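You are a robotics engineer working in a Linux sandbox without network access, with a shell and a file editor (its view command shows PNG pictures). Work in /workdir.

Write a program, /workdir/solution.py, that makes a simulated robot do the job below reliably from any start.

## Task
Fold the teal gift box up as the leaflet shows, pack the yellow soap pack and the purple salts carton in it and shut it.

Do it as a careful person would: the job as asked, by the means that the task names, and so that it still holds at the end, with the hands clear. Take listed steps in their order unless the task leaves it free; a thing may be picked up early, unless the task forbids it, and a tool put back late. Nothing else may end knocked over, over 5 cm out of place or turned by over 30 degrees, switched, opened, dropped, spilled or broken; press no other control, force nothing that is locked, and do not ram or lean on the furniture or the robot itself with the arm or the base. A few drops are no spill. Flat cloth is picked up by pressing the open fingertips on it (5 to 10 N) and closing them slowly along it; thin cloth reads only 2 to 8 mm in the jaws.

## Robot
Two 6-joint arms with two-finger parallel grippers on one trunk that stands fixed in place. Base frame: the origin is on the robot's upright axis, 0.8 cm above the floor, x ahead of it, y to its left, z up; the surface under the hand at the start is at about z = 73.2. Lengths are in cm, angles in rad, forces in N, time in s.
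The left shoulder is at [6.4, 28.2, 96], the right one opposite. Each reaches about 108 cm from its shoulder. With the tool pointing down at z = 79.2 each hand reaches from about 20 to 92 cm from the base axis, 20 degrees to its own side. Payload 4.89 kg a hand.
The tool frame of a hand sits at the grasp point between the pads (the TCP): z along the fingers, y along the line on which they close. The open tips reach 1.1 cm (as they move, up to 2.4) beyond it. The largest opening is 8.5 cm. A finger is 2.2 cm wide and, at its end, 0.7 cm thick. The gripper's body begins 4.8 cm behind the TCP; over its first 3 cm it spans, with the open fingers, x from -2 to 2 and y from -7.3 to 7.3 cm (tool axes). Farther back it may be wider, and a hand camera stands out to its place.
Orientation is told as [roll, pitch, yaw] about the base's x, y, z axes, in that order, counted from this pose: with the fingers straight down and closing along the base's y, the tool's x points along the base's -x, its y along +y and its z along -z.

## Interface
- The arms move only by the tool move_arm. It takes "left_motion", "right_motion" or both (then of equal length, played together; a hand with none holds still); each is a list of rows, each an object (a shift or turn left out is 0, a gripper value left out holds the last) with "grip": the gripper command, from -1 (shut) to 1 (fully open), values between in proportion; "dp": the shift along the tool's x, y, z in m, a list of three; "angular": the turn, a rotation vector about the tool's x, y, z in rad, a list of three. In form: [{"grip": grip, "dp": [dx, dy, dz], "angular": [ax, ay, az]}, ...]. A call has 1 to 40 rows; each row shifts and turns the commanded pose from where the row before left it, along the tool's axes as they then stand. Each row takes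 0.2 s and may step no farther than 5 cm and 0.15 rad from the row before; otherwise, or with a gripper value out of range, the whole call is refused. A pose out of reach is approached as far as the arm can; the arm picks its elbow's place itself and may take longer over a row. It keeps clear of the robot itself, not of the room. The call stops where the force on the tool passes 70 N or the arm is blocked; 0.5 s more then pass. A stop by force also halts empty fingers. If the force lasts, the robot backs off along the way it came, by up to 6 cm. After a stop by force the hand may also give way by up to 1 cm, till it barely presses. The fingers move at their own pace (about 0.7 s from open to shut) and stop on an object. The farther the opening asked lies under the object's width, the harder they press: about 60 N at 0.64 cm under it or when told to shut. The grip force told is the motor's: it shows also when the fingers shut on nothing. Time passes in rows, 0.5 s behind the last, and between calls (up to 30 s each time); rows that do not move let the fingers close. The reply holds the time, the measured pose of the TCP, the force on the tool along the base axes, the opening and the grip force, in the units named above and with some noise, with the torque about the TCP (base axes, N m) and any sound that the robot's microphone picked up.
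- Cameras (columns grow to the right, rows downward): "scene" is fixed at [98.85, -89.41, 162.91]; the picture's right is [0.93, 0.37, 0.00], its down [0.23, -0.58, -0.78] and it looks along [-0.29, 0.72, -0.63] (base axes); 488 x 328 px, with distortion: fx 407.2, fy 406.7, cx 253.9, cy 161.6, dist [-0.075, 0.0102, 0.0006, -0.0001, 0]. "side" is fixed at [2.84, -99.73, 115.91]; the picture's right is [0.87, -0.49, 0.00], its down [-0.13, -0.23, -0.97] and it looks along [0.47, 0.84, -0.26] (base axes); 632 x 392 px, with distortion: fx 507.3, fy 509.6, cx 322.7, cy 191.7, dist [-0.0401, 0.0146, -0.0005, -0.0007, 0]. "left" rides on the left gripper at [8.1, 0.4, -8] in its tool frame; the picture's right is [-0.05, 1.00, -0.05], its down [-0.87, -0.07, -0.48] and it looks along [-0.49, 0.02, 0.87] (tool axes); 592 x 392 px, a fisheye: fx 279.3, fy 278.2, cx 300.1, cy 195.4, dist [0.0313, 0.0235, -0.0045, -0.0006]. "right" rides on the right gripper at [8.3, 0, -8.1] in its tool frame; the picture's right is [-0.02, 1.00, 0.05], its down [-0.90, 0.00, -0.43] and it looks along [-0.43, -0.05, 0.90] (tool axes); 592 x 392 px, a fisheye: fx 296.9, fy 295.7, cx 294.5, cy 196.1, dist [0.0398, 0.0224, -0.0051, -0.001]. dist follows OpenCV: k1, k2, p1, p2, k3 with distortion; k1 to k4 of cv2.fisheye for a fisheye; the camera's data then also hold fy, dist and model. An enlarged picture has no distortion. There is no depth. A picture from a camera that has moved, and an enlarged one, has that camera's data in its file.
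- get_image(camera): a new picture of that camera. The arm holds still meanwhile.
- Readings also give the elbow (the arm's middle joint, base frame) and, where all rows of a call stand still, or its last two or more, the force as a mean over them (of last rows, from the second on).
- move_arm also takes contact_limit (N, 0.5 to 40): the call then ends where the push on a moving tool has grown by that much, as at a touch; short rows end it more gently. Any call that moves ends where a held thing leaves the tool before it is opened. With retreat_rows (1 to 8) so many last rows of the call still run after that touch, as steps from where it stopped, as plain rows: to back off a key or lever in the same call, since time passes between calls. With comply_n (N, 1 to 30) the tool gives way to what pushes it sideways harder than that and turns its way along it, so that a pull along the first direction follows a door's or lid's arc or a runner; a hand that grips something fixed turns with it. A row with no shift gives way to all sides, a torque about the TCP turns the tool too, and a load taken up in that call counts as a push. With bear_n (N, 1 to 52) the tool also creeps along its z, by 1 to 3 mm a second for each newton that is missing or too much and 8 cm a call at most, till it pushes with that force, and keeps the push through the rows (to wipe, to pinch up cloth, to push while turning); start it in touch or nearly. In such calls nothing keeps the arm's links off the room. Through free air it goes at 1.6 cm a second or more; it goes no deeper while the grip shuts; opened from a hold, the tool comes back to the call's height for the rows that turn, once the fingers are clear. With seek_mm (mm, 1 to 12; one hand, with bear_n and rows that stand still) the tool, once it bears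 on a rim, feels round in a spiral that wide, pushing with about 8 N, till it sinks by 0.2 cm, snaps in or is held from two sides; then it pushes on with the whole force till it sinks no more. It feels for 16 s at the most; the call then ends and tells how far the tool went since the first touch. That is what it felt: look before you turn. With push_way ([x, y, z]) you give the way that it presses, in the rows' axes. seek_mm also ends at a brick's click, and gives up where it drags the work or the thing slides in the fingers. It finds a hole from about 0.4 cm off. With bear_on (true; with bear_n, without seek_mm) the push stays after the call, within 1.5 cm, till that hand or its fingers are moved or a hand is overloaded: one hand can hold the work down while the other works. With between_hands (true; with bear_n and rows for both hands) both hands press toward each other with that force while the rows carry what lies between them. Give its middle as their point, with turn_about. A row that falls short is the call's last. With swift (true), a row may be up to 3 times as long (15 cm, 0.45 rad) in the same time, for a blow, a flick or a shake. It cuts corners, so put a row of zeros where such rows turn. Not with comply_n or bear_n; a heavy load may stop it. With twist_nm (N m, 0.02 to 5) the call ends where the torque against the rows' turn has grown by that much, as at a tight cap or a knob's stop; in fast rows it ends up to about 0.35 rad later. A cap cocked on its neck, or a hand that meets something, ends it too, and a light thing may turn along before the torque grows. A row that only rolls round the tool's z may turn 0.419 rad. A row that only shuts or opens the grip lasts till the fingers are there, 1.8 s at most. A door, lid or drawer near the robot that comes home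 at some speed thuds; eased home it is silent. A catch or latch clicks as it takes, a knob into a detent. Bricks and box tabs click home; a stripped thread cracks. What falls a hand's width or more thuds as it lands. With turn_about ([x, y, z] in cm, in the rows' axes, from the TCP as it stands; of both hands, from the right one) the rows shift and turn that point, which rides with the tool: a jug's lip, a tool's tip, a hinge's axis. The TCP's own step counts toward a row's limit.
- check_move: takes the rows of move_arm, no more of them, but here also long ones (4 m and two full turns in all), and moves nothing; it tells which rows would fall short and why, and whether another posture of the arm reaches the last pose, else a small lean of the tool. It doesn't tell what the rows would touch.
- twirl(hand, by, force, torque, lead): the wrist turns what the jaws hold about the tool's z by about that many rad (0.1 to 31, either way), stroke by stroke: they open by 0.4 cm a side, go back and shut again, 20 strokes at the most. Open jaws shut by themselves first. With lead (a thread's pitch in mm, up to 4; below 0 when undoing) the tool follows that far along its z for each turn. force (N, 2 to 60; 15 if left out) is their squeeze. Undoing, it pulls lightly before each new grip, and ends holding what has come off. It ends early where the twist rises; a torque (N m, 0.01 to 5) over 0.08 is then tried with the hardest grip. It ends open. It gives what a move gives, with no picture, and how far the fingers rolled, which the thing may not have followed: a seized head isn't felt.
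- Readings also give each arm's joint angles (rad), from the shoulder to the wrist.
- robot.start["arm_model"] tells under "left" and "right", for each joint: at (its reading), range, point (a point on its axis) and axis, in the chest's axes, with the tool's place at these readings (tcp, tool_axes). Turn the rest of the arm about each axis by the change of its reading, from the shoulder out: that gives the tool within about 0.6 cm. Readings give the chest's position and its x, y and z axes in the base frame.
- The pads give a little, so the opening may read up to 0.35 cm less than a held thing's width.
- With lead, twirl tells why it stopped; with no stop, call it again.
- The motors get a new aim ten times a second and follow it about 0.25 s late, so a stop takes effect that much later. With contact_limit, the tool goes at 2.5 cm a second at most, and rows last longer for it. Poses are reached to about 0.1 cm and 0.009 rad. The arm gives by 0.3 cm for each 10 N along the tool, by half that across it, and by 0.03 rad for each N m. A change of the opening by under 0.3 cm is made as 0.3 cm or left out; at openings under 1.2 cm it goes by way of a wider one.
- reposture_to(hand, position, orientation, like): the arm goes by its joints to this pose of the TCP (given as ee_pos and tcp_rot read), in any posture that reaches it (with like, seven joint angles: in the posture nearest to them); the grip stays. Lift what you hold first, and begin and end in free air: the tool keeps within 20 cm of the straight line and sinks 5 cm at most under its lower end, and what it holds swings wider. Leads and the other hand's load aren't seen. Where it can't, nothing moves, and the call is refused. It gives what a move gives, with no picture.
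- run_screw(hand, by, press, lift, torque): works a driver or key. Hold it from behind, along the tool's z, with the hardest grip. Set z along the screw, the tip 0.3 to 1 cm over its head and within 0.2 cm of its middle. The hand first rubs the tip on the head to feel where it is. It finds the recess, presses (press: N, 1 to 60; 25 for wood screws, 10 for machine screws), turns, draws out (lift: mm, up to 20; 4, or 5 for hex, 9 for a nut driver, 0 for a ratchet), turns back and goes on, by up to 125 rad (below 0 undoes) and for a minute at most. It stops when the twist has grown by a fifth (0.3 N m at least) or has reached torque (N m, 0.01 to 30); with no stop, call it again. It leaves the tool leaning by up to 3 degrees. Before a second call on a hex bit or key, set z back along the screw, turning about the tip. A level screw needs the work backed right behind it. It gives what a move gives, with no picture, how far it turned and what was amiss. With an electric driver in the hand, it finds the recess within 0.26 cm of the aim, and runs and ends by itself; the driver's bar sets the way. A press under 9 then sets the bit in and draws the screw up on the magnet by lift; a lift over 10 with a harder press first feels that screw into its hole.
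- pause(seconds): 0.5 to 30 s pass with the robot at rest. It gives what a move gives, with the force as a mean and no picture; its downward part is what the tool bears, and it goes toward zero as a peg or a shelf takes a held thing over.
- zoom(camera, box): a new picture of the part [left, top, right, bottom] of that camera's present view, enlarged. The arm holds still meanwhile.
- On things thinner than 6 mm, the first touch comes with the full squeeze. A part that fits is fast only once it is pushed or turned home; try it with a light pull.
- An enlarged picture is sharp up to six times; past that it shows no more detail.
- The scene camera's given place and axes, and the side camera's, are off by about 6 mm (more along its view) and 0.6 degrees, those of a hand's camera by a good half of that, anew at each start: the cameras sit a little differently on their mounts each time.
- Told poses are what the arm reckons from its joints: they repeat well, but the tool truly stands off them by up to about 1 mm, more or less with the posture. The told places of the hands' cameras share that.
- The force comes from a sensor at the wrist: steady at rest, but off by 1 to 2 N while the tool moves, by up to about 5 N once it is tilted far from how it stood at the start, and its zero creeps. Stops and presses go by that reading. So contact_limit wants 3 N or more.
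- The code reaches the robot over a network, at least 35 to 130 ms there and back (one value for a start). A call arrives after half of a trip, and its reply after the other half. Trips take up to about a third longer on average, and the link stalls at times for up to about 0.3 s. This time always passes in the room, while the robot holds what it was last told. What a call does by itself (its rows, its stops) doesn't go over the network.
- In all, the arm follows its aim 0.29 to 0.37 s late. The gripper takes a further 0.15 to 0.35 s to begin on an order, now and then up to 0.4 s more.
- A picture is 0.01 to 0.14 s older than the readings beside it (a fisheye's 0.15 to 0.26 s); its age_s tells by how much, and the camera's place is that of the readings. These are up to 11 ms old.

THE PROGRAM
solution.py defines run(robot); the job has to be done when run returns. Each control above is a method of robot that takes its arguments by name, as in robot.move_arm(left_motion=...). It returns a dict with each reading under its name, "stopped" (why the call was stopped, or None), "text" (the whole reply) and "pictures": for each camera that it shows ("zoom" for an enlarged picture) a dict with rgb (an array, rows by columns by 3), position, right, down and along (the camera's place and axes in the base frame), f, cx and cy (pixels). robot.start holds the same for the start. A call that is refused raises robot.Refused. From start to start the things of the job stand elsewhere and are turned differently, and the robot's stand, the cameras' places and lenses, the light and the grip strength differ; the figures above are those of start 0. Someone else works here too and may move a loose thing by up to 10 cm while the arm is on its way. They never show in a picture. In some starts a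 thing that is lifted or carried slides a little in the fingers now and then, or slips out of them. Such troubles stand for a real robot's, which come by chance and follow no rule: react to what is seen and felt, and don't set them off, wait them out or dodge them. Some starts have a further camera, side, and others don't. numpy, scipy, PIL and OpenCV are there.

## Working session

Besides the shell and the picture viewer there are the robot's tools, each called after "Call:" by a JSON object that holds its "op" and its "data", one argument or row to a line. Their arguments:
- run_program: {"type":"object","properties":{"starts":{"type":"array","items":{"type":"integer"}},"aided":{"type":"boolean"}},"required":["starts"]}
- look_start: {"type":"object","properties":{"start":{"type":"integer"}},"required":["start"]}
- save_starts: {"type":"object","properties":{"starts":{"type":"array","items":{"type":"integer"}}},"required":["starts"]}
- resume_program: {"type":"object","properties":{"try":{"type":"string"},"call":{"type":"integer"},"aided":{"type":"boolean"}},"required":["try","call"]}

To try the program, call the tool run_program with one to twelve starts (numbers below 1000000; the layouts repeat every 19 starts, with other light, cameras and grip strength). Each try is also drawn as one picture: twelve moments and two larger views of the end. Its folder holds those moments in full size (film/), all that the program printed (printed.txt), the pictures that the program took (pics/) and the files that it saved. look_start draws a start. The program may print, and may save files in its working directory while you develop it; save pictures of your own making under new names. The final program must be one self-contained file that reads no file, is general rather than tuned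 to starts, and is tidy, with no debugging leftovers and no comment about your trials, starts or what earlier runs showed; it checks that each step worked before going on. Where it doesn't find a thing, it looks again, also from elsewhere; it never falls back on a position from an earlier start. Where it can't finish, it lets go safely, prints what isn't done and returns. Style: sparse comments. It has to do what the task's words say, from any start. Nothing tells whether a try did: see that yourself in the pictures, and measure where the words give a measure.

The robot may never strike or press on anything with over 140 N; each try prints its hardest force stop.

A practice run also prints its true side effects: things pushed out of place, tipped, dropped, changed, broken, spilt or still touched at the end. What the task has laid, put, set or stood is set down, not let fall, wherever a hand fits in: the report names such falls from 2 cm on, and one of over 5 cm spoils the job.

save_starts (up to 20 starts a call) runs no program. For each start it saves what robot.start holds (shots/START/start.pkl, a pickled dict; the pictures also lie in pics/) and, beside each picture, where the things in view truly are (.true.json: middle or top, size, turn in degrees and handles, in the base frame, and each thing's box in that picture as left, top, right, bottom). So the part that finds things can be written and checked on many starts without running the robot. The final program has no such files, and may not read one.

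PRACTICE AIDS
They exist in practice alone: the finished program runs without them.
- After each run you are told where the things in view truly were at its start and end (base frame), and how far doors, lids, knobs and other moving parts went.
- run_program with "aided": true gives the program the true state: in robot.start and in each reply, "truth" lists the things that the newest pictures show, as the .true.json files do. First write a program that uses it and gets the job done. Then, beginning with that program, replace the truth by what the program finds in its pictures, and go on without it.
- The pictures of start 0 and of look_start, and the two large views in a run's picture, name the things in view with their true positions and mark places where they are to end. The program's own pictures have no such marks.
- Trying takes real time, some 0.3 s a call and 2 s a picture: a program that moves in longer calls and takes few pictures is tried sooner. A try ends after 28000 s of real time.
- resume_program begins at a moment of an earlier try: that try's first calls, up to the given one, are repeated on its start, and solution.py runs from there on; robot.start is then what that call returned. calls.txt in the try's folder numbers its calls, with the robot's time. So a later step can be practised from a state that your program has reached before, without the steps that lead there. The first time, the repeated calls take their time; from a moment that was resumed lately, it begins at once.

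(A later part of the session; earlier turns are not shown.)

```bash
cd /workdir && ls && cat mk.sh && wc -l src/*.py && cat src/a_core.py
```

```text
e1.py
ed.py
flt.sh
lib0.py
loc.py
loc2.py
lsim.py
m.py
mk.sh
mont.py
old
pics
runs
shots
solution.py
src
start0
t.py
vis.py
vt.py
zm.py
#!/bin/bash
# mk.sh [final | devfile]
cd /workdir/src; P="a_core.py b_box.py b_see.py b_item.py e_plan.py c_fold.py d_pack.py f_job.py"
if [ "$1" = final ]; then cat $P > ../solution.py; else cat $P x_truth.py ${1:+$1.py} > ../solution.py; fi
  183 src/a_core.py
   90 src/b_box.py
   95 src/b_item.py
  154 src/b_see.py
  253 src/c_fold.py
   99 src/d_pack.py
   57 src/e_plan.py
  335 src/f_job.py
  248 src/old_c_fold_handover.py
   13 src/t1.py
    1 src/t2.py
   24 src/t_survey.py
   12 src/t_tuck.py
   62 src/th.py
   57 src/x_truth.py
 1683 total
"""Fold the teal gift box as the leaflet shows, pack the soap and the salts in it and shut it.

Lengths are in cm and angles in degrees. The box frame has its origin on the table under the middle
of the box's floor, u across the box (away from the robot), v toward the lid and z up.
"""
import itertools
import re

import cv2
import numpy as np
from scipy import ndimage
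from scipy.optimize import least_squares, minimize
from scipy.spatial.transform import Rotation

HANDS = ('left', 'right')
OTHER = {'left': 'right', 'right': 'left'}
OUTWARD = {'left': 1, 'right': -1}
DOWN = np.diag([-1.0, 1.0, -1.0])
UP = np.array([0.0, 0.0, 1.0])
MAX_OPENING = 8.5
PAD_HALF = 1.1
STIFFNESS = 19.0
CARD = 0.3


class Failed(Exception):
    pass


def vec(*values):
    return np.array(values, float)


def sin(a):
    return np.sin(np.radians(a))


def cos(a):
    return np.cos(np.radians(a))


def heading(a):
    return vec(cos(a), sin(a), 0)


def bearing(v):
    return np.degrees(np.arctan2(v[1], v[0]))


def wrap(a, period=360):
    return (a + period / 2) % period - period / 2


def turn(axis, a):
    return cv2.Rodrigues(np.radians(a) * np.asarray(axis, float))[0]


def tool(camera, lean=0, toward=None):
    """Fingers down with the camera on the side `camera`, then the wrist leant over toward `toward`."""
    toward = camera if toward is None else toward
    return turn(heading(toward + 90), lean) @ turn(UP, camera - 180) @ DOWN


def tip_reach(opening):
    """How far the fingertips stand beyond the TCP; they swing on links."""
    return np.sqrt(5.75 ** 2 - (opening / 2 - 0.57) ** 2) - 3.28


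TIP = tip_reach(0)
# A hand as balls in its tool frame: x, y, z and radius.
HAND_BALLS = np.array([(0, 0, 0.5, 2), (0, 2, -3, 2.7), (0, -2, -3, 2.7), (0, 4, -7, 3), (0, -4, -7, 3), (-4, 0, -10, 2.5),
                       (8.5, 0, -10, 3), (0, 0, -13, 4.5), (0, 0, -20, 4.5), (0, 0, -30, 7)])


class Arms:
    """Turns paths of absolute poses into rows, and keeps track of the commanded poses."""

    def __init__(self, robot):
        self.robot = robot
        self.reply = robot.start
        self.aim = {h: self.pose(h) for h in HANDS}
        self.trouble, self.clicked = '', False

    def note(self, reply):
        self.reply = reply
        self.clicked |= 'click' in reply['text']

    def pose(self, hand):
        rot = Rotation.from_euler('xyz', self.reply[hand + '_tcp_rot']).as_matrix()
        return np.array(self.reply[hand + '_ee_pos'], float), rot @ DOWN

    def force(self, hand):
        return np.array(self.reply.get(hand + '_mean force', self.reply[hand + '_force']), float)

    def opening(self, hand):
        return self.reply[hand + '_grip_width']

    def wait(self, seconds):
        self.note(self.robot.pause(seconds=seconds))

    @staticmethod
    def split(hand, rot):
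        """A rotation as the tool's lean and its yaw, the yaw counted within the wrist's range."""
        axis = np.cross(-UP, rot[:, 2])
        size = np.linalg.norm(axis)
        lean = axis / max(size, 1e-9) * np.degrees(np.arctan2(size, -rot[2, 2]))
        middle = -26 if hand == 'left' else 26
        return lean, middle + wrap(bearing(turn(lean, 1).T @ -rot[:, 0]) - middle)

    def blend(self, hand, r0, r1, parts):
        (lean0, yaw0), (lean1, yaw1) = self.split(hand, r0), self.split(hand, r1)
        return [turn(lean0 + (lean1 - lean0) * f, 1) @ turn(UP, yaw0 + (yaw1 - yaw0) * f) @ DOWN for f in parts]

    def halfway(self, hand, r0, r1):
        return self.blend(hand, r0, r1, [0.5])[0]

    def sample(self, hand, path, step, swing):
        poses = []
        p0, r0 = self.aim[hand]
        for p1, r1, *own_step in path:
            angle = np.degrees(Rotation.from_matrix(r0.T @ r1).magnitude())
            n = int(np.ceil(max(1, np.linalg.norm(p1 - p0) / (own_step or [step])[0], angle / swing) - 0.01))
            while True:
                parts = np.linspace(0, 1, n + 1)
                rots = self.blend(hand, r0, r1, parts)
                if min(np.trace(a.T @ b) for a, b in zip(rots, rots[1:])) >= 1 + 2 * cos(swing + 0.05):
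                    break
                n += 1
            poses += [(p0 + (p1 - p0) * f, r) for f, r in zip(parts[1:], rots[1:])]
            p0, r0 = p1, r1
        return poses

    def gap(self, tracks):
        """The least distance between the hands while they follow these tracks."""
        count, balls = max(map(len, tracks.values())), []
        for hand in HANDS:
            track = tracks.get(hand, [self.aim[hand]])
            balls.append(np.array([p + HAND_BALLS[:, :3] @ rot.T for p, rot in track + track[-1:] * (count - len(track))]))
        radii = HAND_BALLS[:, 3]
        return (np.linalg.norm(balls[0][:, :, None] - balls[1][:, None], axis=-1) - radii - radii[:, None]).min()

    def play(self, paths, openings=None, step=4.0, swift=False, loaded=False, **options):
        """Runs one path a hand. Returns False where the robot stopped short.

        Card that slides through the jaws is taken for a lost load, so without a load such a stop is passed over.
        """
        tracks = {h: self.sample(h, path, step, 17 if swift else 8.4) for h, path in paths.items()}
        count = max(map(len, tracks.values()))
        tracks = {h: track + track[-1:] * (count - len(track)) for h, track in tracks.items()}
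        motions = {}
        for hand, track in tracks.items():
            rows = [{'dp': np.round(r0.T @ (p1 - p0) / 100, 7).tolist(),
                     'angular': np.round(Rotation.from_matrix(r0.T @ r1).as_rotvec(), 7).tolist()}
                    for (p0, r0), (p1, r1) in zip([self.aim[hand]] + track, track[:40])]
            if (openings or {}).get(hand) is not None:
                rows[0]['grip'] = float(np.clip(2 * openings[hand] / MAX_OPENING - 1, -1, 1))
            motions[hand + '_motion'] = rows
        self.note(self.robot.move_arm(**motions, **options, **({'swift': True} if swift else {})))
        self.trouble = self.reply['stopped'] or ('out of reach' if 'out of reach' in self.reply['text'] else '')
        done = min(count, 40)
        for hand, track in tracks.items():
            self.aim[hand] = self.pose(hand) if self.trouble else track[done - 1]
        if self.trouble:
            slip = re.search(r'row (\d+).*left the tool', self.trouble)
            if loaded or not slip:
                return False
            done = int(slip.group(1)) - 1
        return done == count or self.play({h: track[done:] for h, track in tracks.items()}, openings if self.trouble else None,
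                                          max(step, 3), swift, loaded, **options)

    def move(self, hand, path, opening=None, **options):
        return self.play({hand: path}, {hand: opening}, **options)

    def shifted(self, hand, by):
        return self.aim[hand][0] + by, self.aim[hand][1]

    def shift(self, hand, by, **options):
        return self.move(hand, [self.shifted(hand, by)], **options)

    def set_opening(self, hand, opening):
        return self.move(hand, [self.aim[hand]], opening)
```

```bash
cd /workdir && cat src/b_box.py src/b_see.py
```

```text
HALF_U, HALF_V, WALL = 7.15, 7.65, 5.32
EAR_V = 7.33
TOP_STRIP, INNER = 0.68, 5.15
LID, LID_HALF, WING, FLAP = 14.3, 6.71, 4.54, 4.4
LID_START = HALF_V + WALL
MIDDLE_V = 6.3
PRESS_AT = 4.5
PACK_FRONT = -5.3
FACE = -HALF_V - 0.05
LEADING = vec(-PAD_HALF, 0, TIP)
HEEL = vec(PAD_HALF, 0, TIP)


def cut_blank():
    """Each panel's parent, a point of its crease, its heading out of the crease and its outline when flat."""
    def band(half, v0, v1, end_half=None):
        return np.array([(-half, v0), (half, v0), (end_half or half, v1), (-(end_half or half), v1)])
    side = np.array([(7.15, -7.33), (12.47, -7.33), (12.47, 7.33), (7.15, 7.33)])
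    ear = np.array([(7.48, 7.33), (12.33, 7.33), (12.33, 11.3), (11.3, 13.3), (7.48, 13.3)])
    wing = np.array([(6.71, 13.55), (8.3, 14.1), (9.3, 15.2), (10.4, 16.8), (11.25, 18.5), (11.25, 24.8), (6.71, 26.55)])
    panels = {'floor': (None, vec(0, 0, 0), 0, band(7.15, -7.65, 7.65))}
    for name, parent, outline in (('front', 'floor', band(7.3, -7.65, -12.96)), ('strip', 'front', band(6.9, -12.96, -13.63)),
                                  ('inner', 'strip', band(6.9, -13.63, -18.8, 6.6)), ('back', 'floor', band(7.15, 7.65, 12.98)),
                                  ('lid', 'back', band(6.71, 12.98, 27.28)), ('flap', 'lid', band(6.2, 27.28, 31.68, 5.1))):
        panels[name] = (parent, vec(0, outline[0, 1], 0), 90 * np.sign(outline[0, 1]), outline)
    for su in (1, -1):
        panels['side', su] = ('floor', vec(su * HALF_U, 0, 0), 90 - 90 * su, side * (su, 1))
        panels['wing', su] = ('lid', vec(su * LID_HALF, LID_START + 8, 0), 90 - 90 * su, wing * (su, 1))
        panels['tab', su] = ('inner', vec(0, -18.8, 0), -90, band(1.75, -18.7, -19.1) + (su * 3.95, 0))
        for sv in (1, -1):
            panels['ear', su, sv] = (('side', su), vec(0, sv * EAR_V, 0), 90 * sv, ear * (su, sv))
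    return panels


PANELS = cut_blank()


def along_outline(corners, spacing=0.5):
    edges = zip(corners, np.roll(corners, -1, 0))
    return np.vstack([np.linspace(a, b, int(np.linalg.norm(b - a) / spacing) + 1, endpoint=False) for a, b in edges])


OUTLINES = {name: np.pad(along_outline(panel[3]), ((0, 0), (0, 1)), constant_values=CARD / 2) for name, panel in PANELS.items()}


class Box:
    """What is known of the box: where it lies and how far each crease is folded."""

    def __init__(self, origin, yaw):
        self.origin, self.yaw, self.mirror = np.array(origin, float), yaw, 1
        self.angles = dict.fromkeys(PANELS, 0.0)

    @property
    def axes(self):
        return np.column_stack([heading(self.yaw) * self.mirror, heading(self.yaw + 90), UP])

    @property
    def middle(self):
        return self.to_base(vec(0, MIDDLE_V, 0))

    def place(self, middle, yaw):
        self.origin[:2], self.yaw = (middle - heading(yaw + 90) * MIDDLE_V)[:2], yaw

    def to_base(self, points):
        return self.origin + points @ self.axes.T

    def to_box(self, points):
        return (points - self.origin) @ self.axes

    def folds(self):
        """For each panel the turn and the shift that bring it from flat to where it stands."""
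        folds = {None: (np.eye(3), np.zeros(3))}
        for name, (parent, hinge, out, _) in PANELS.items():
            rot, shift = folds[parent]
            if self.angles[name]:
                swing, pivot = turn(heading(out - 90), self.angles[name]), hinge + UP * CARD / 2
                rot, shift = rot @ swing, shift + rot @ (pivot - swing @ pivot)
            folds[name] = rot, shift
        return folds

    def faces(self, eye):
        """The outline of each panel's face that is turned toward `eye`, in the base frame."""
        folds, eye, axes, faces = self.folds(), self.to_box(eye), self.axes, []
        for name, outline in OUTLINES.items():
            rot, shift = folds[name]
            points = outline @ rot.T + shift
            faces.append(self.origin + (points + rot[:, 2] * CARD / 2 * np.tanh((eye - points[0]) @ rot[:, 2])) @ axes.T)
        return faces


CELL = 0.5
GRID = np.stack(np.meshgrid(np.arange(10, 125, CELL), np.arange(-80, 80, CELL), [0.0], indexing='ij'), -1)[:, :, 0]


def cells(points):
    """Base-frame points as (column, row) of the table map."""
    return (points[..., 1::-1] - GRID[0, 0, 1::-1]) / CELL


def disc(radius):
    return cv2.getStructuringElement(cv2.MORPH_ELLIPSE, (2 * radius + 1, 2 * radius + 1))


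def filled(shape, polygons):
    mask = np.zeros(shape[:2], np.uint8)
    for polygon in polygons:
        cv2.fillPoly(mask, [np.round(polygon * 16).astype(np.int32)], 1, shift=4)
    return mask


def depth_in(mask):
    return cv2.distanceTransform(mask.astype(np.uint8), cv2.DIST_L2, 5)


def lookup(image, pixels):
    return ndimage.map_coordinates(image, [pixels[..., 1], pixels[..., 0]], order=1, output=float)


class View:
    """A picture with its camera. `mount` is how that camera is shifted and turned on its bracket."""

    def __init__(self, picture, mount):
        self.picture, self.mount = picture, mount
        self.told_axes = np.array([picture['right'], picture['down'], picture['along']], float)
        self.rgb = cv2.GaussianBlur(np.asarray(picture['rgb'], np.float32), (0, 0), 0.7) + 4
        red, green, blue = self.rgb.transpose(2, 0, 1)
        self.tealness = np.clip((np.minimum(green, 1.15 * blue) - red) / np.maximum(green, blue), -0.1, 0.6)
        teal = (self.tealness > 0.24) & (green > 22) & (blue < 1.3 * green + 6)
        wood = (red - blue > 0.09 * red) & (red > 45)
        neutral = cv2.morphologyEx((~teal & ~wood).astype(np.uint8), cv2.MORPH_OPEN, disc(3))
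        neutral[[0, -1]] = neutral[:, [0, -1]] = 1
        self.known = (cv2.dilate(neutral, disc(2)) == 0).astype(np.float32)
        self.vote = np.where(teal, 1, -1) * self.known
        self.outside = cv2.GaussianBlur(np.maximum(depth_in(self.vote < 0) - 0.5, 0)
                                        - np.maximum(depth_in(self.vote > 0) - 0.5, 0), (0, 0), 0.8)

    @property
    def eye(self):
        return self.picture['position'] + self.mount[:3] @ self.told_axes

    def project(self, points):
        picture = self.picture
        x, y, z = np.moveaxis((points - self.eye) @ (turn(self.mount[3:], 1) @ self.told_axes).T, -1, 0)
        k = picture.get('dist', [0] * 5)
        if picture.get('model') == 'fisheye':
            r = np.hypot(x, y) + 1e-9
            t = np.minimum(np.arctan2(r, z), 1.6)
            scale = t * np.polyval([*k[3::-1], 1], t * t) / r
            x, y = x * scale, y * scale
        else:
            z = np.maximum(z, np.hypot(x, y) / 1.5)
            x, y = x / z, y / z
            r2 = x * x + y * y
            scale = np.polyval([k[4], k[1], k[0], 1], r2)
            x, y = (x * scale + 2 * k[2] * x * y + k[3] * (r2 + 2 * x * x),
                    y * scale + k[2] * (r2 + 2 * y * y) + 2 * k[3] * x * y)
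        return np.stack([picture['f'] * x + picture['cx'], picture.get('fy', picture['f']) * y + picture['cy']], -1)

    def rim_of(self, faces):
        """Which points of these outlines lie on the rim of their common silhouette, and in plain view."""
        pixels = [self.project(face) for face in faces]
        inside = depth_in(cv2.morphologyEx(filled(np.multiply(self.rgb.shape, 2), [2 * p for p in pixels]), cv2.MORPH_CLOSE, disc(5)))
        pixels = np.vstack(pixels)
        return (lookup(inside, 2 * pixels) < 2.2) & (lookup(self.known, pixels) > 0.9)


def search_box(box, views):
    """Puts the box where its footprint matches the teal in the pictures best."""
    votes = np.array([lookup(view.vote, view.project(GRID + UP * (box.origin[2] + CARD))) for view in views])
    votes = (votes.sum(0) / np.maximum(np.abs(votes).sum(0), 1)).astype(np.float32)
    best, half = (-np.inf,), 76
    padded = np.pad(votes, half)
    for box.yaw in range(0, 360, 4):
        faces = box.faces(box.origin + UP * 50)
        footprint = filled((2 * half + 1,) * 2, [(face - box.origin)[:, 1::-1] / CELL + half for face in faces])
        pattern = 2.0 * footprint - cv2.dilate(footprint, disc(7))
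        _, score, _, (column, row) = cv2.minMaxLoc(cv2.matchTemplate(padded, pattern.astype(np.float32), cv2.TM_CCORR))
        best = max(best, (score, box.yaw, row, column))
    box.yaw, box.origin[:2] = best[1], GRID[best[2], best[3], :2]


def fit_box(box, views, creases=(), mounts=(), height=False):
    """Lays the box's silhouette on the teal in the pictures. Returns the share of the seen rim that agrees."""
    start = np.r_[box.origin[:2], box.yaw, 0, box.origin[2:2 + height], [box.angles[c] for c in creases], np.ravel(mounts)]
    prior = np.r_[start[:len(start) - 6 * len(mounts)], np.zeros(6 * len(mounts))]
    doubt = np.r_[1.5, 1.5, 4, 0.6, [1.5] * height, [10] * len(creases), [0.3] * 6 * len(mounts)]

    def misses(values):
        box.origin[:2], box.yaw, blur = values[:2], values[2], values[3]
        box.origin[2:2 + height] = values[4:4 + height]
        box.angles.update(zip(creases, values[4 + height:]))
        for mount, value in zip(mounts, values[4 + height + len(creases):].reshape(-1, 6)):
            mount[:] = value
        seen = [lookup(view.outside, view.project(np.vstack(box.faces(view.eye))[rim])) for view, rim in zip(views, rims)]
        return np.r_[np.concatenate(seen) - blur, (values - prior) / doubt]

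    values = start
    for tolerance in (6, 2, 0.8):
        rims = [view.rim_of(box.faces(view.eye)) for view in views]
        values = least_squares(misses, values, bounds=(start - 3 * doubt, start + 3 * doubt), loss='cauchy', f_scale=tolerance,
                               x_scale=doubt, ftol=1e-4, max_nfev=30).x
        gaps = misses(values)[:-len(values)]
    return (np.abs(gaps) < 1.8).sum() / max(len(gaps), 60)


def search_folds(box, views, creases, choices):
    """Sets these creases to the angles at which the box's silhouette covers the teal best."""
    def merit(angles):
        box.angles.update(zip(creases, angles))
        shapes = (filled(view.rgb.shape, [view.project(face) for face in box.faces(view.eye)]) for view in views)
        return sum((shape * view.vote).sum() for shape, view in zip(shapes, views)) - 2 * np.abs(angles - expected).max()

    expected = np.array([box.angles[crease] for crease in creases])
    box.angles.update(zip(creases, max([expected, *np.reshape(choices, (-1, len(creases)))], key=merit)))


def search_ear(box, views, ear):
    """An ear that stands out shows in the silhouette, one that is folded in only by its brown top edge."""
    def line(angle):
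        box.angles[ear] = angle
        rot, shift = box.folds()[ear]
        points = box.to_base(strips @ rot.T + shift)
        teal = np.array([lookup(view.tealness, view.project(points)) for view in views])
        flanks = np.maximum(teal[:, ::2] - teal[:, 1:2], 0)
        return flanks.min(1).mean() + 0.3 * flanks.mean()

    _, su, sv = ear
    strips = np.array([[(su * 12.33, sv * v, CARD / 2 + off) for v in np.linspace(8.3, 11.3, 16)] for off in (-0.45, 0, 0.45)])
    search_folds(box, views, [ear], (-50, -40, -30, -20, -10, 0, 40))
    if box.angles[ear] > 10:
        box.angles[ear] = max(range(11, 116), key=line)


class Eyes:
    def __init__(self, arms):
        self.arms = arms
        self.mounts = {camera: np.zeros(6) for camera in HANDS + ('scene',)}
        self.first = [View(arms.robot.start['pictures'][camera], mount) for camera, mount in self.mounts.items()]

    def take(self, *cameras):
        self.arms.wait(0.5)
        return [View(self.arms.robot.get_image(camera=camera)['pictures'][camera], self.mounts[camera]) for camera in cameras]
```

```bash
cd /workdir && cat src/c_fold.py
```

```text
class Folder:
    """The strokes that fold the card, in the box frame. One hand holds the card down, the other folds."""

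    def __init__(self, arms, box):
        self.arms, self.box = arms, box
        self.back, self.front = HANDS[::box.mirror]

    def at(self, point, rot, part=vec(0, 0, TIP), step=None):
        """The TCP's pose that puts `part` of the tool on `point` of the box frame."""
        pose = self.box.to_base(point - rot @ part), self.box.axes @ rot * vec(1, self.box.mirror, 1)
        return pose if step is None else pose + (step,)

    def push(self, hand):
        return -self.arms.force(hand) @ self.box.axes

    def above(self, pose, height):
        p, rot = pose[:2]
        return p + UP * max(0.0, self.box.origin[2] + height + TIP - p[2]), rot

    def raised(self, hand, height):
        return self.above(self.arms.aim[hand], height)

    def stroke(self, hand, path, opening=None, step=1.0, **options):
        if not self.arms.move(hand, path, opening, step=step, **options):
            raise Failed('the %s hand was stopped (%s)' % (hand, self.arms.trouble))

    def ways(self, hand, goal, height):
        """Tracks up to a clear height and across to above the goal: straight, and bowed out to the hand's own side."""
        start, end = self.raised(hand, height), self.above(goal, height)
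        rot = self.arms.halfway(hand, start[1], end[1])
        for bow in (0, 8, 16, 24):
            middle = (start[0] + end[0]) / 2 + vec(0, bow * OUTWARD[hand], 0)
            yield self.arms.sample(hand, [start, start, (middle, rot), end], 5, 17)

    def travel(self, goals, openings=None, height=8.0):
        """Takes the hands to above their goals by the quickest ways that keep them apart."""
        plans = []
        for tracks in itertools.product(*(self.ways(hand, goal, height) for hand, goal in goals.items())):
            plan = dict(zip(goals, tracks))
            plans.append(plan)
            if len(goals) == 2:
                plans += [{**plan, hand: [self.arms.aim[hand]] * len(plan[OTHER[hand]]) + plan[hand]} for hand in HANDS]
        plan = min(plans, key=lambda plan: max(map(len, plan.values())) - 15 * min(self.arms.gap(plan), 5))
        if self.arms.gap(plan) < min(0, self.arms.gap({hand: [self.arms.aim[hand]] for hand in HANDS}) - 0.5):
            raise Failed('the hands are in each other\'s way')
        if not self.arms.play(plan, openings or dict.fromkeys(goals, 0), step=5, swift=True):
            raise Failed('a hand was stopped on its way (%s)' % self.arms.trouble)

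    def rest_pose(self, hand):
        return self.at(vec(-4, -24 if hand == self.front else 36, 16), tool(180))

    def viewing_pose(self, hand, height=18):
        return self.at(vec(6, -1 if hand == self.front else 24, height), tool(180, 15, 0), np.zeros(3))

    def hold_pose(self, hand, u, v, z=CARD, lean=30):
        return self.at(vec(u, v, z), tool(bearing(self.box.axes[1] * OUTWARD[hand]), lean), HEEL)

    def hold(self, hand, pose, newtons=25):
        """Presses the shut fingertips down at `pose`."""
        p, rot = pose
        idle = self.push(hand)[2]
        self.stroke(hand, [(p + UP * 0.8, rot, 3), (p - UP * (0.1 + newtons / 22), rot, 0.5)])
        missing = newtons - (idle - self.push(hand)[2])
        if abs(missing) > 0.3 * newtons:
            self.stroke(hand, [self.arms.shifted(hand, -UP * np.clip(missing / 22, -0.8, 0.8))], step=0.4)

    def edge_pose(self, hinge, out, length):
        return self.at(hinge + heading(out) * (length + 0.7), tool(out), LEADING)

    def lift_edge(self, hand, hinge, out, length, newtons):
        """Presses on the cut edge of a flat panel and swings it up, so that a finger gets under it."""
        def pose(reach, z, step=None):
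            return self.at(hinge + way * reach + UP * (table + z), tool(out), LEADING, step)

        way, idle, table, depth = heading(out), self.push(hand), 0.0, 0.45
        self.stroke(hand, [pose(length + 0.8, 0.8, 2.5), pose(length + 0.8, -0.3, 0.3)])
        table = np.clip((idle - self.push(hand))[2] / STIFFNESS - 0.3, -0.3, 0.2)
        self.stroke(hand, [pose(length + 0.8, -0.05), pose(length - depth, -0.05, 0.25)])
        depth += np.clip((newtons - (idle - self.push(hand)) @ way) / 20, -0.3, 0.45)
        path = [pose(length - depth, -0.05, 0.15)]
        for a in np.linspace(0, 48, 13):
            r = length - depth - 0.002 * a
            path.append(pose(r * cos(a), r * sin(a) - 0.03))
        self.stroke(hand, path)
        if (idle - self.push(hand)) @ way < 2:
            raise Failed('the finger slid off the edge')

    def bend_pose(self, hinge, out, length, a):
        """The finger's narrow side against the outside of a panel that stands at the angle a."""
        way = heading(out)
        along, outside = way * cos(a) + UP * sin(a), way * sin(a) - UP * cos(a)
        lean = np.interp(a, [15, 55, 165, 187], [0, 22, 22, 0])
        lap = 1.15
        rim = hinge + UP * CARD / 2 + along * length + outside * CARD / 2
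        if a + lean >= 90:
            return self.at(rim - along * lap, tool(out, lean), LEADING)
        rim = rim - way * np.interp(a, [40, 65], [0.2, 0])
        return self.at(rim, tool(out, lean), LEADING - vec(0, 0, min(lap, rim[2] - 0.05)))

    def bend(self, hand, hinge, out, length, now, to, dwell=7):
        """Folds a panel that rests at the angle `now` over to `to` and lets it spring back."""
        way = heading(out)
        start = max(14, now - 15)
        first = self.bend_pose(hinge, out, length, start)
        clear = first[0] + self.box.axes @ way * 0.9
        above = vec(*clear[:2], max(clear[2], self.arms.aim[hand][0][2]))
        angles = np.linspace(start, to, int((to - start) / 9) + 2)
        arc = [self.bend_pose(hinge, out, length, a) for a in angles]
        self.stroke(hand, [(above, first[1], 2), (clear, first[1], 1.5)] + arc)
        self.arms.wait(dwell)
        self.stroke(hand, [self.bend_pose(hinge, out, length, a) for a in np.linspace(to, 0.45 * to, 6)], step=2)

    def side_grip(self, camera):
        a = self.box.angles['side', -1]
        return self.at(vec(-HALF_U - 3.5 * cos(a), 2.5, 2.2), tool(camera))

    def drag(self, hand, camera, route):
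        """Slides the blank along `route` by its standing side."""
        self.stroke(hand, [self.side_grip(camera)], step=1.5)
        self.arms.set_opening(hand, 0)
        path = []
        for middle, yaw in route:
            self.box.place(middle, yaw)
            path.append(self.side_grip(camera))
        self.stroke(hand, path, step=2.5, loaded=True)
        self.arms.set_opening(hand, 3)

    def ear_pose(self, su, sv, a, z=1.2, gap=0.0):
        along = vec(-su * sin(a), sv * cos(a), 0)
        outside = vec(su * cos(a), sv * sin(a), 0)
        point = vec(su * HALF_U, sv * EAR_V, z) + along * 4.2 + outside * (CARD / 2 + gap)
        return self.at(point, tool(bearing(outside), 8), LEADING)

    def ear_start(self, su, sv):
        return self.at(vec(su * (HALF_U + 5), sv * (EAR_V - 0.7), 1.2), tool(90 - 90 * su, 8), LEADING)

    def bend_ear(self, hand, su, sv, to):
        arc = [self.ear_pose(su, sv, a) for a in np.linspace(0, to, int(to / 8.3) + 2)]
        self.stroke(hand, [self.ear_start(su, sv) + (2.5,), self.ear_pose(su, sv, 0, gap=3)] + arc, step=1.5)
        self.arms.wait(5)
        self.stroke(hand, [self.ear_pose(su, sv, a) for a in np.linspace(to, 72, 8)], step=2)

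    @staticmethod
    def inner_wall_point(wall, roll, reach):
        """On the outside of the inner wall, `reach` from its crease, with the front wall at `wall`."""
        def way(a):
            return vec(0, -cos(a), sin(a))
        strip = roll / 3
        return (vec(0, -HALF_V, CARD / 2) + way(wall) * WALL + way(wall + strip) * TOP_STRIP
                + way(wall + roll) * reach + way(wall + roll - 90) * CARD / 2)

    def raise_front(self, hand):
        """From under its lip, stands the front wall up and creases the inner wall over."""
        path = [self.at(self.inner_wall_point(wall, roll, INNER), tool(270, lean), LEADING - UP * lap)
                for wall, roll, lean, lap in ((0, 16, 0, 1.35), (5, 25, 8, 1.8), (13, 36, 20, 2.3), (26, 40, 28, 2.7))]
        p, rot = path[0]
        clear = p - self.box.axes[:, 1] * 0.9
        path = [(vec(*clear[:2], self.arms.aim[hand][0][2]), rot, 2), (clear, rot, 1.5)] + path
        path += [self.at(self.inner_wall_point(wall, roll, reach), tool(270, 25), LEADING) for wall, roll, reach in
                 ((40, 38, 2.3), (56, 35, 2.3), (72, 33, 2.5), (86, 32, 2.9), (90, 48, 3.4), (90, 70, 3.7), (90, 92, 3.7))]
        self.stroke(hand, path)
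        self.arms.wait(3)
        self.stroke(hand, [self.at(vec(0, v, z), tool(270, 25), LEADING) for v, z in ((-5, 9), (-8, 10.5), (-13, 11))], step=2)

    def jaw_pose(self, v, z, lean, opening, toward=270):
        """Jaws across the front wall, placed by the tip of the outer pad."""
        outer = vec(0, -max(opening, 1) / 2, tip_reach(opening))
        return self.at(vec(-3, v, z), tool(180, lean, toward), outer)

    def roll_in(self, hand):
        """Takes the front wall between the jaws and folds the inner wall down over the ears."""
        path = [self.jaw_pose(v, z, 42, 5.2) for v, z in ((-21, 3.2), (-15.5, 4.2), (-12, 4.4), (-9.5, 3.9), (FACE, 3.7))]
        self.travel({hand: path[0]}, {hand: 5.2})
        self.stroke(hand, path, step=1.4)
        self.stroke(hand, [self.jaw_pose(FACE, 3.7, 42, 3.8)] * 2
                    + [self.jaw_pose(FACE, z, lean, 3.8) for z, lean in ((3.5, 28), (3.2, 14), (2.8, 0))], 3.8)
        for opening in (2.4, 1.5):
            self.stroke(hand, [self.jaw_pose(FACE - 0.05, 2.2, 0, opening)] * 3, opening)
        self.stroke(hand, [self.jaw_pose(FACE - 0.05, 2.2, lean, 1.5, 180) for lean in (8, 16, 24, 32)])
        self.stroke(hand, [self.jaw_pose(FACE - 0.05, 2.2, 32, 1, 180)] * 3, 0.9)

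    def seat_tabs(self, hand):
        """Presses on the top of the front wall till its tabs click."""
        p, rot = self.at(vec(3, -HALF_V + 0.5, WALL + 0.6), tool(90, 8, 0))
        self.travel({hand: (p, rot)}, height=9)
        idle = self.push(hand)[2]
        self.stroke(hand, [(p + UP * 0.5, rot), (p - UP * 0.3, rot, 0.3)])
        for _ in range(10):
            if self.arms.clicked or idle - self.push(hand)[2] > 56 or not self.arms.shift(hand, -UP * 0.45, step=0.25):
                break

    @staticmethod
    def lid_point(wall, lid, reach, outside=CARD / 2):
        def way(a):
            return vec(0, cos(a), sin(a))
        return vec(0, HALF_V, CARD / 2) + way(wall) * WALL + way(wall + lid) * reach + way(wall + lid - 90) * outside

    def wing_pose(self, wall):
        """Jaws on the near wing, with the lid and the back wall raised as one."""
        swing, hinge = turn((1, 0, 0), wall), vec(0, HALF_V, CARD / 2)
        point = vec(-LID_HALF + 2.2 * sin(7), WALL + 8, 2.2)
        return self.at(hinge + swing @ point, swing @ turn((0, 1, 0), 7) @ tool(90, 28))

    def lift_lid(self, hand):
        """Lifts the lid by a wing till the back crease keeps it off the table."""
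        grasp = self.wing_pose(0)
        self.travel({hand: grasp}, {hand: 3.5})
        self.stroke(hand, [grasp], step=2)
        self.arms.set_opening(hand, 0)
        self.stroke(hand, [self.wing_pose(wall) for wall in (3, 10, 18, 26, 34, 42, 50, 58, 62)], step=2.5)
        self.arms.wait(4)
        self.stroke(hand, [self.wing_pose(wall) for wall in (54, 46, 38, 30)], step=2.5)
        self.arms.set_opening(hand, 3.0)
        self.stroke(hand, [self.arms.shifted(hand, -self.arms.aim[hand][1][:, 2] * 6)], step=2)

    def lid_pose(self, wall, lid, lean, reach, lap=0.0):
        return self.at(self.lid_point(wall, lid, reach + lap), tool(90, lean), LEADING - UP * lap)

    def swing_lid(self, hand):
        """Gets under the lid, stands the back wall up, then slides down near the lid's crease and bends that."""
        far = LID - 2.5
        first = self.lid_pose(12, 0, 35, far, 2.5)
        clear = (first[0] + self.box.axes[:, 1] * 6, first[1])
        self.travel({hand: clear}, height=19)
        path = [clear + (2.5,), first] + [self.lid_pose(wall, lid, 35, far, 2.5) for wall, lid in ((20, 0), (32, 3), (45, 8))]
        path += [self.lid_pose(wall, lid, 35, far) for wall, lid in ((55, 12), (66, 13), (77, 14), (86, 13))]
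        self.stroke(hand, path + [self.lid_pose(87, 8, 30, PRESS_AT)], step=1.8)
        self.stroke(hand, [self.lid_pose(90, lid, 32 - lid / 3, PRESS_AT) for lid in (12, 22, 32, 42, 50)])

    def guide_pose(self, lid, flap, reach):
        a = 90 + lid + flap
        point = self.lid_point(90, lid, LID, 0) + vec(0, cos(a), sin(a)) * reach + vec(0, sin(a), -cos(a)) * CARD / 2
        return self.at(point, tool(270, 15), LEADING)

    def tuck(self):
        """One finger lowers the lid while the other steers the flap in behind the inner wall."""
        def front(v, z, lean):
            return self.at(vec(0, v, z), tool(270, lean), LEADING)

        def back(lid):
            return self.lid_pose(90, lid, max(0, 0.45 * (84 - lid)), PRESS_AT)
        self.stroke(self.front, [front(-6, 7.5, 35), front(-12, 9, 25), front(-12, 13, 15)], step=2)
        self.stroke(self.back, [back(58), back(66)])
        self.arms.play({self.back: [back(lid) for lid in np.linspace(66, 71, 11)],
                        self.front: [self.guide_pose(*at) for at in np.linspace((65, 30, 3.6), (62, 114, 3.0), 11)]})
        self.arms.play({self.back: [back(lid) for lid in np.linspace(71, 84, 10)],
                        self.front: [self.guide_pose(*at) for at in np.linspace((62, 114, 3.0), (75, 110, 2.9), 8)]})
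        self.stroke(self.front, [front(-7.5, 6.4, 15) + (0.4,), front(-12, 8, 20)], step=2)
        self.stroke(self.back, [back(100)], step=0.15)
        self.arms.wait(10)
        self.arms.shift(self.back, UP * 1.5, step=0.15)
```

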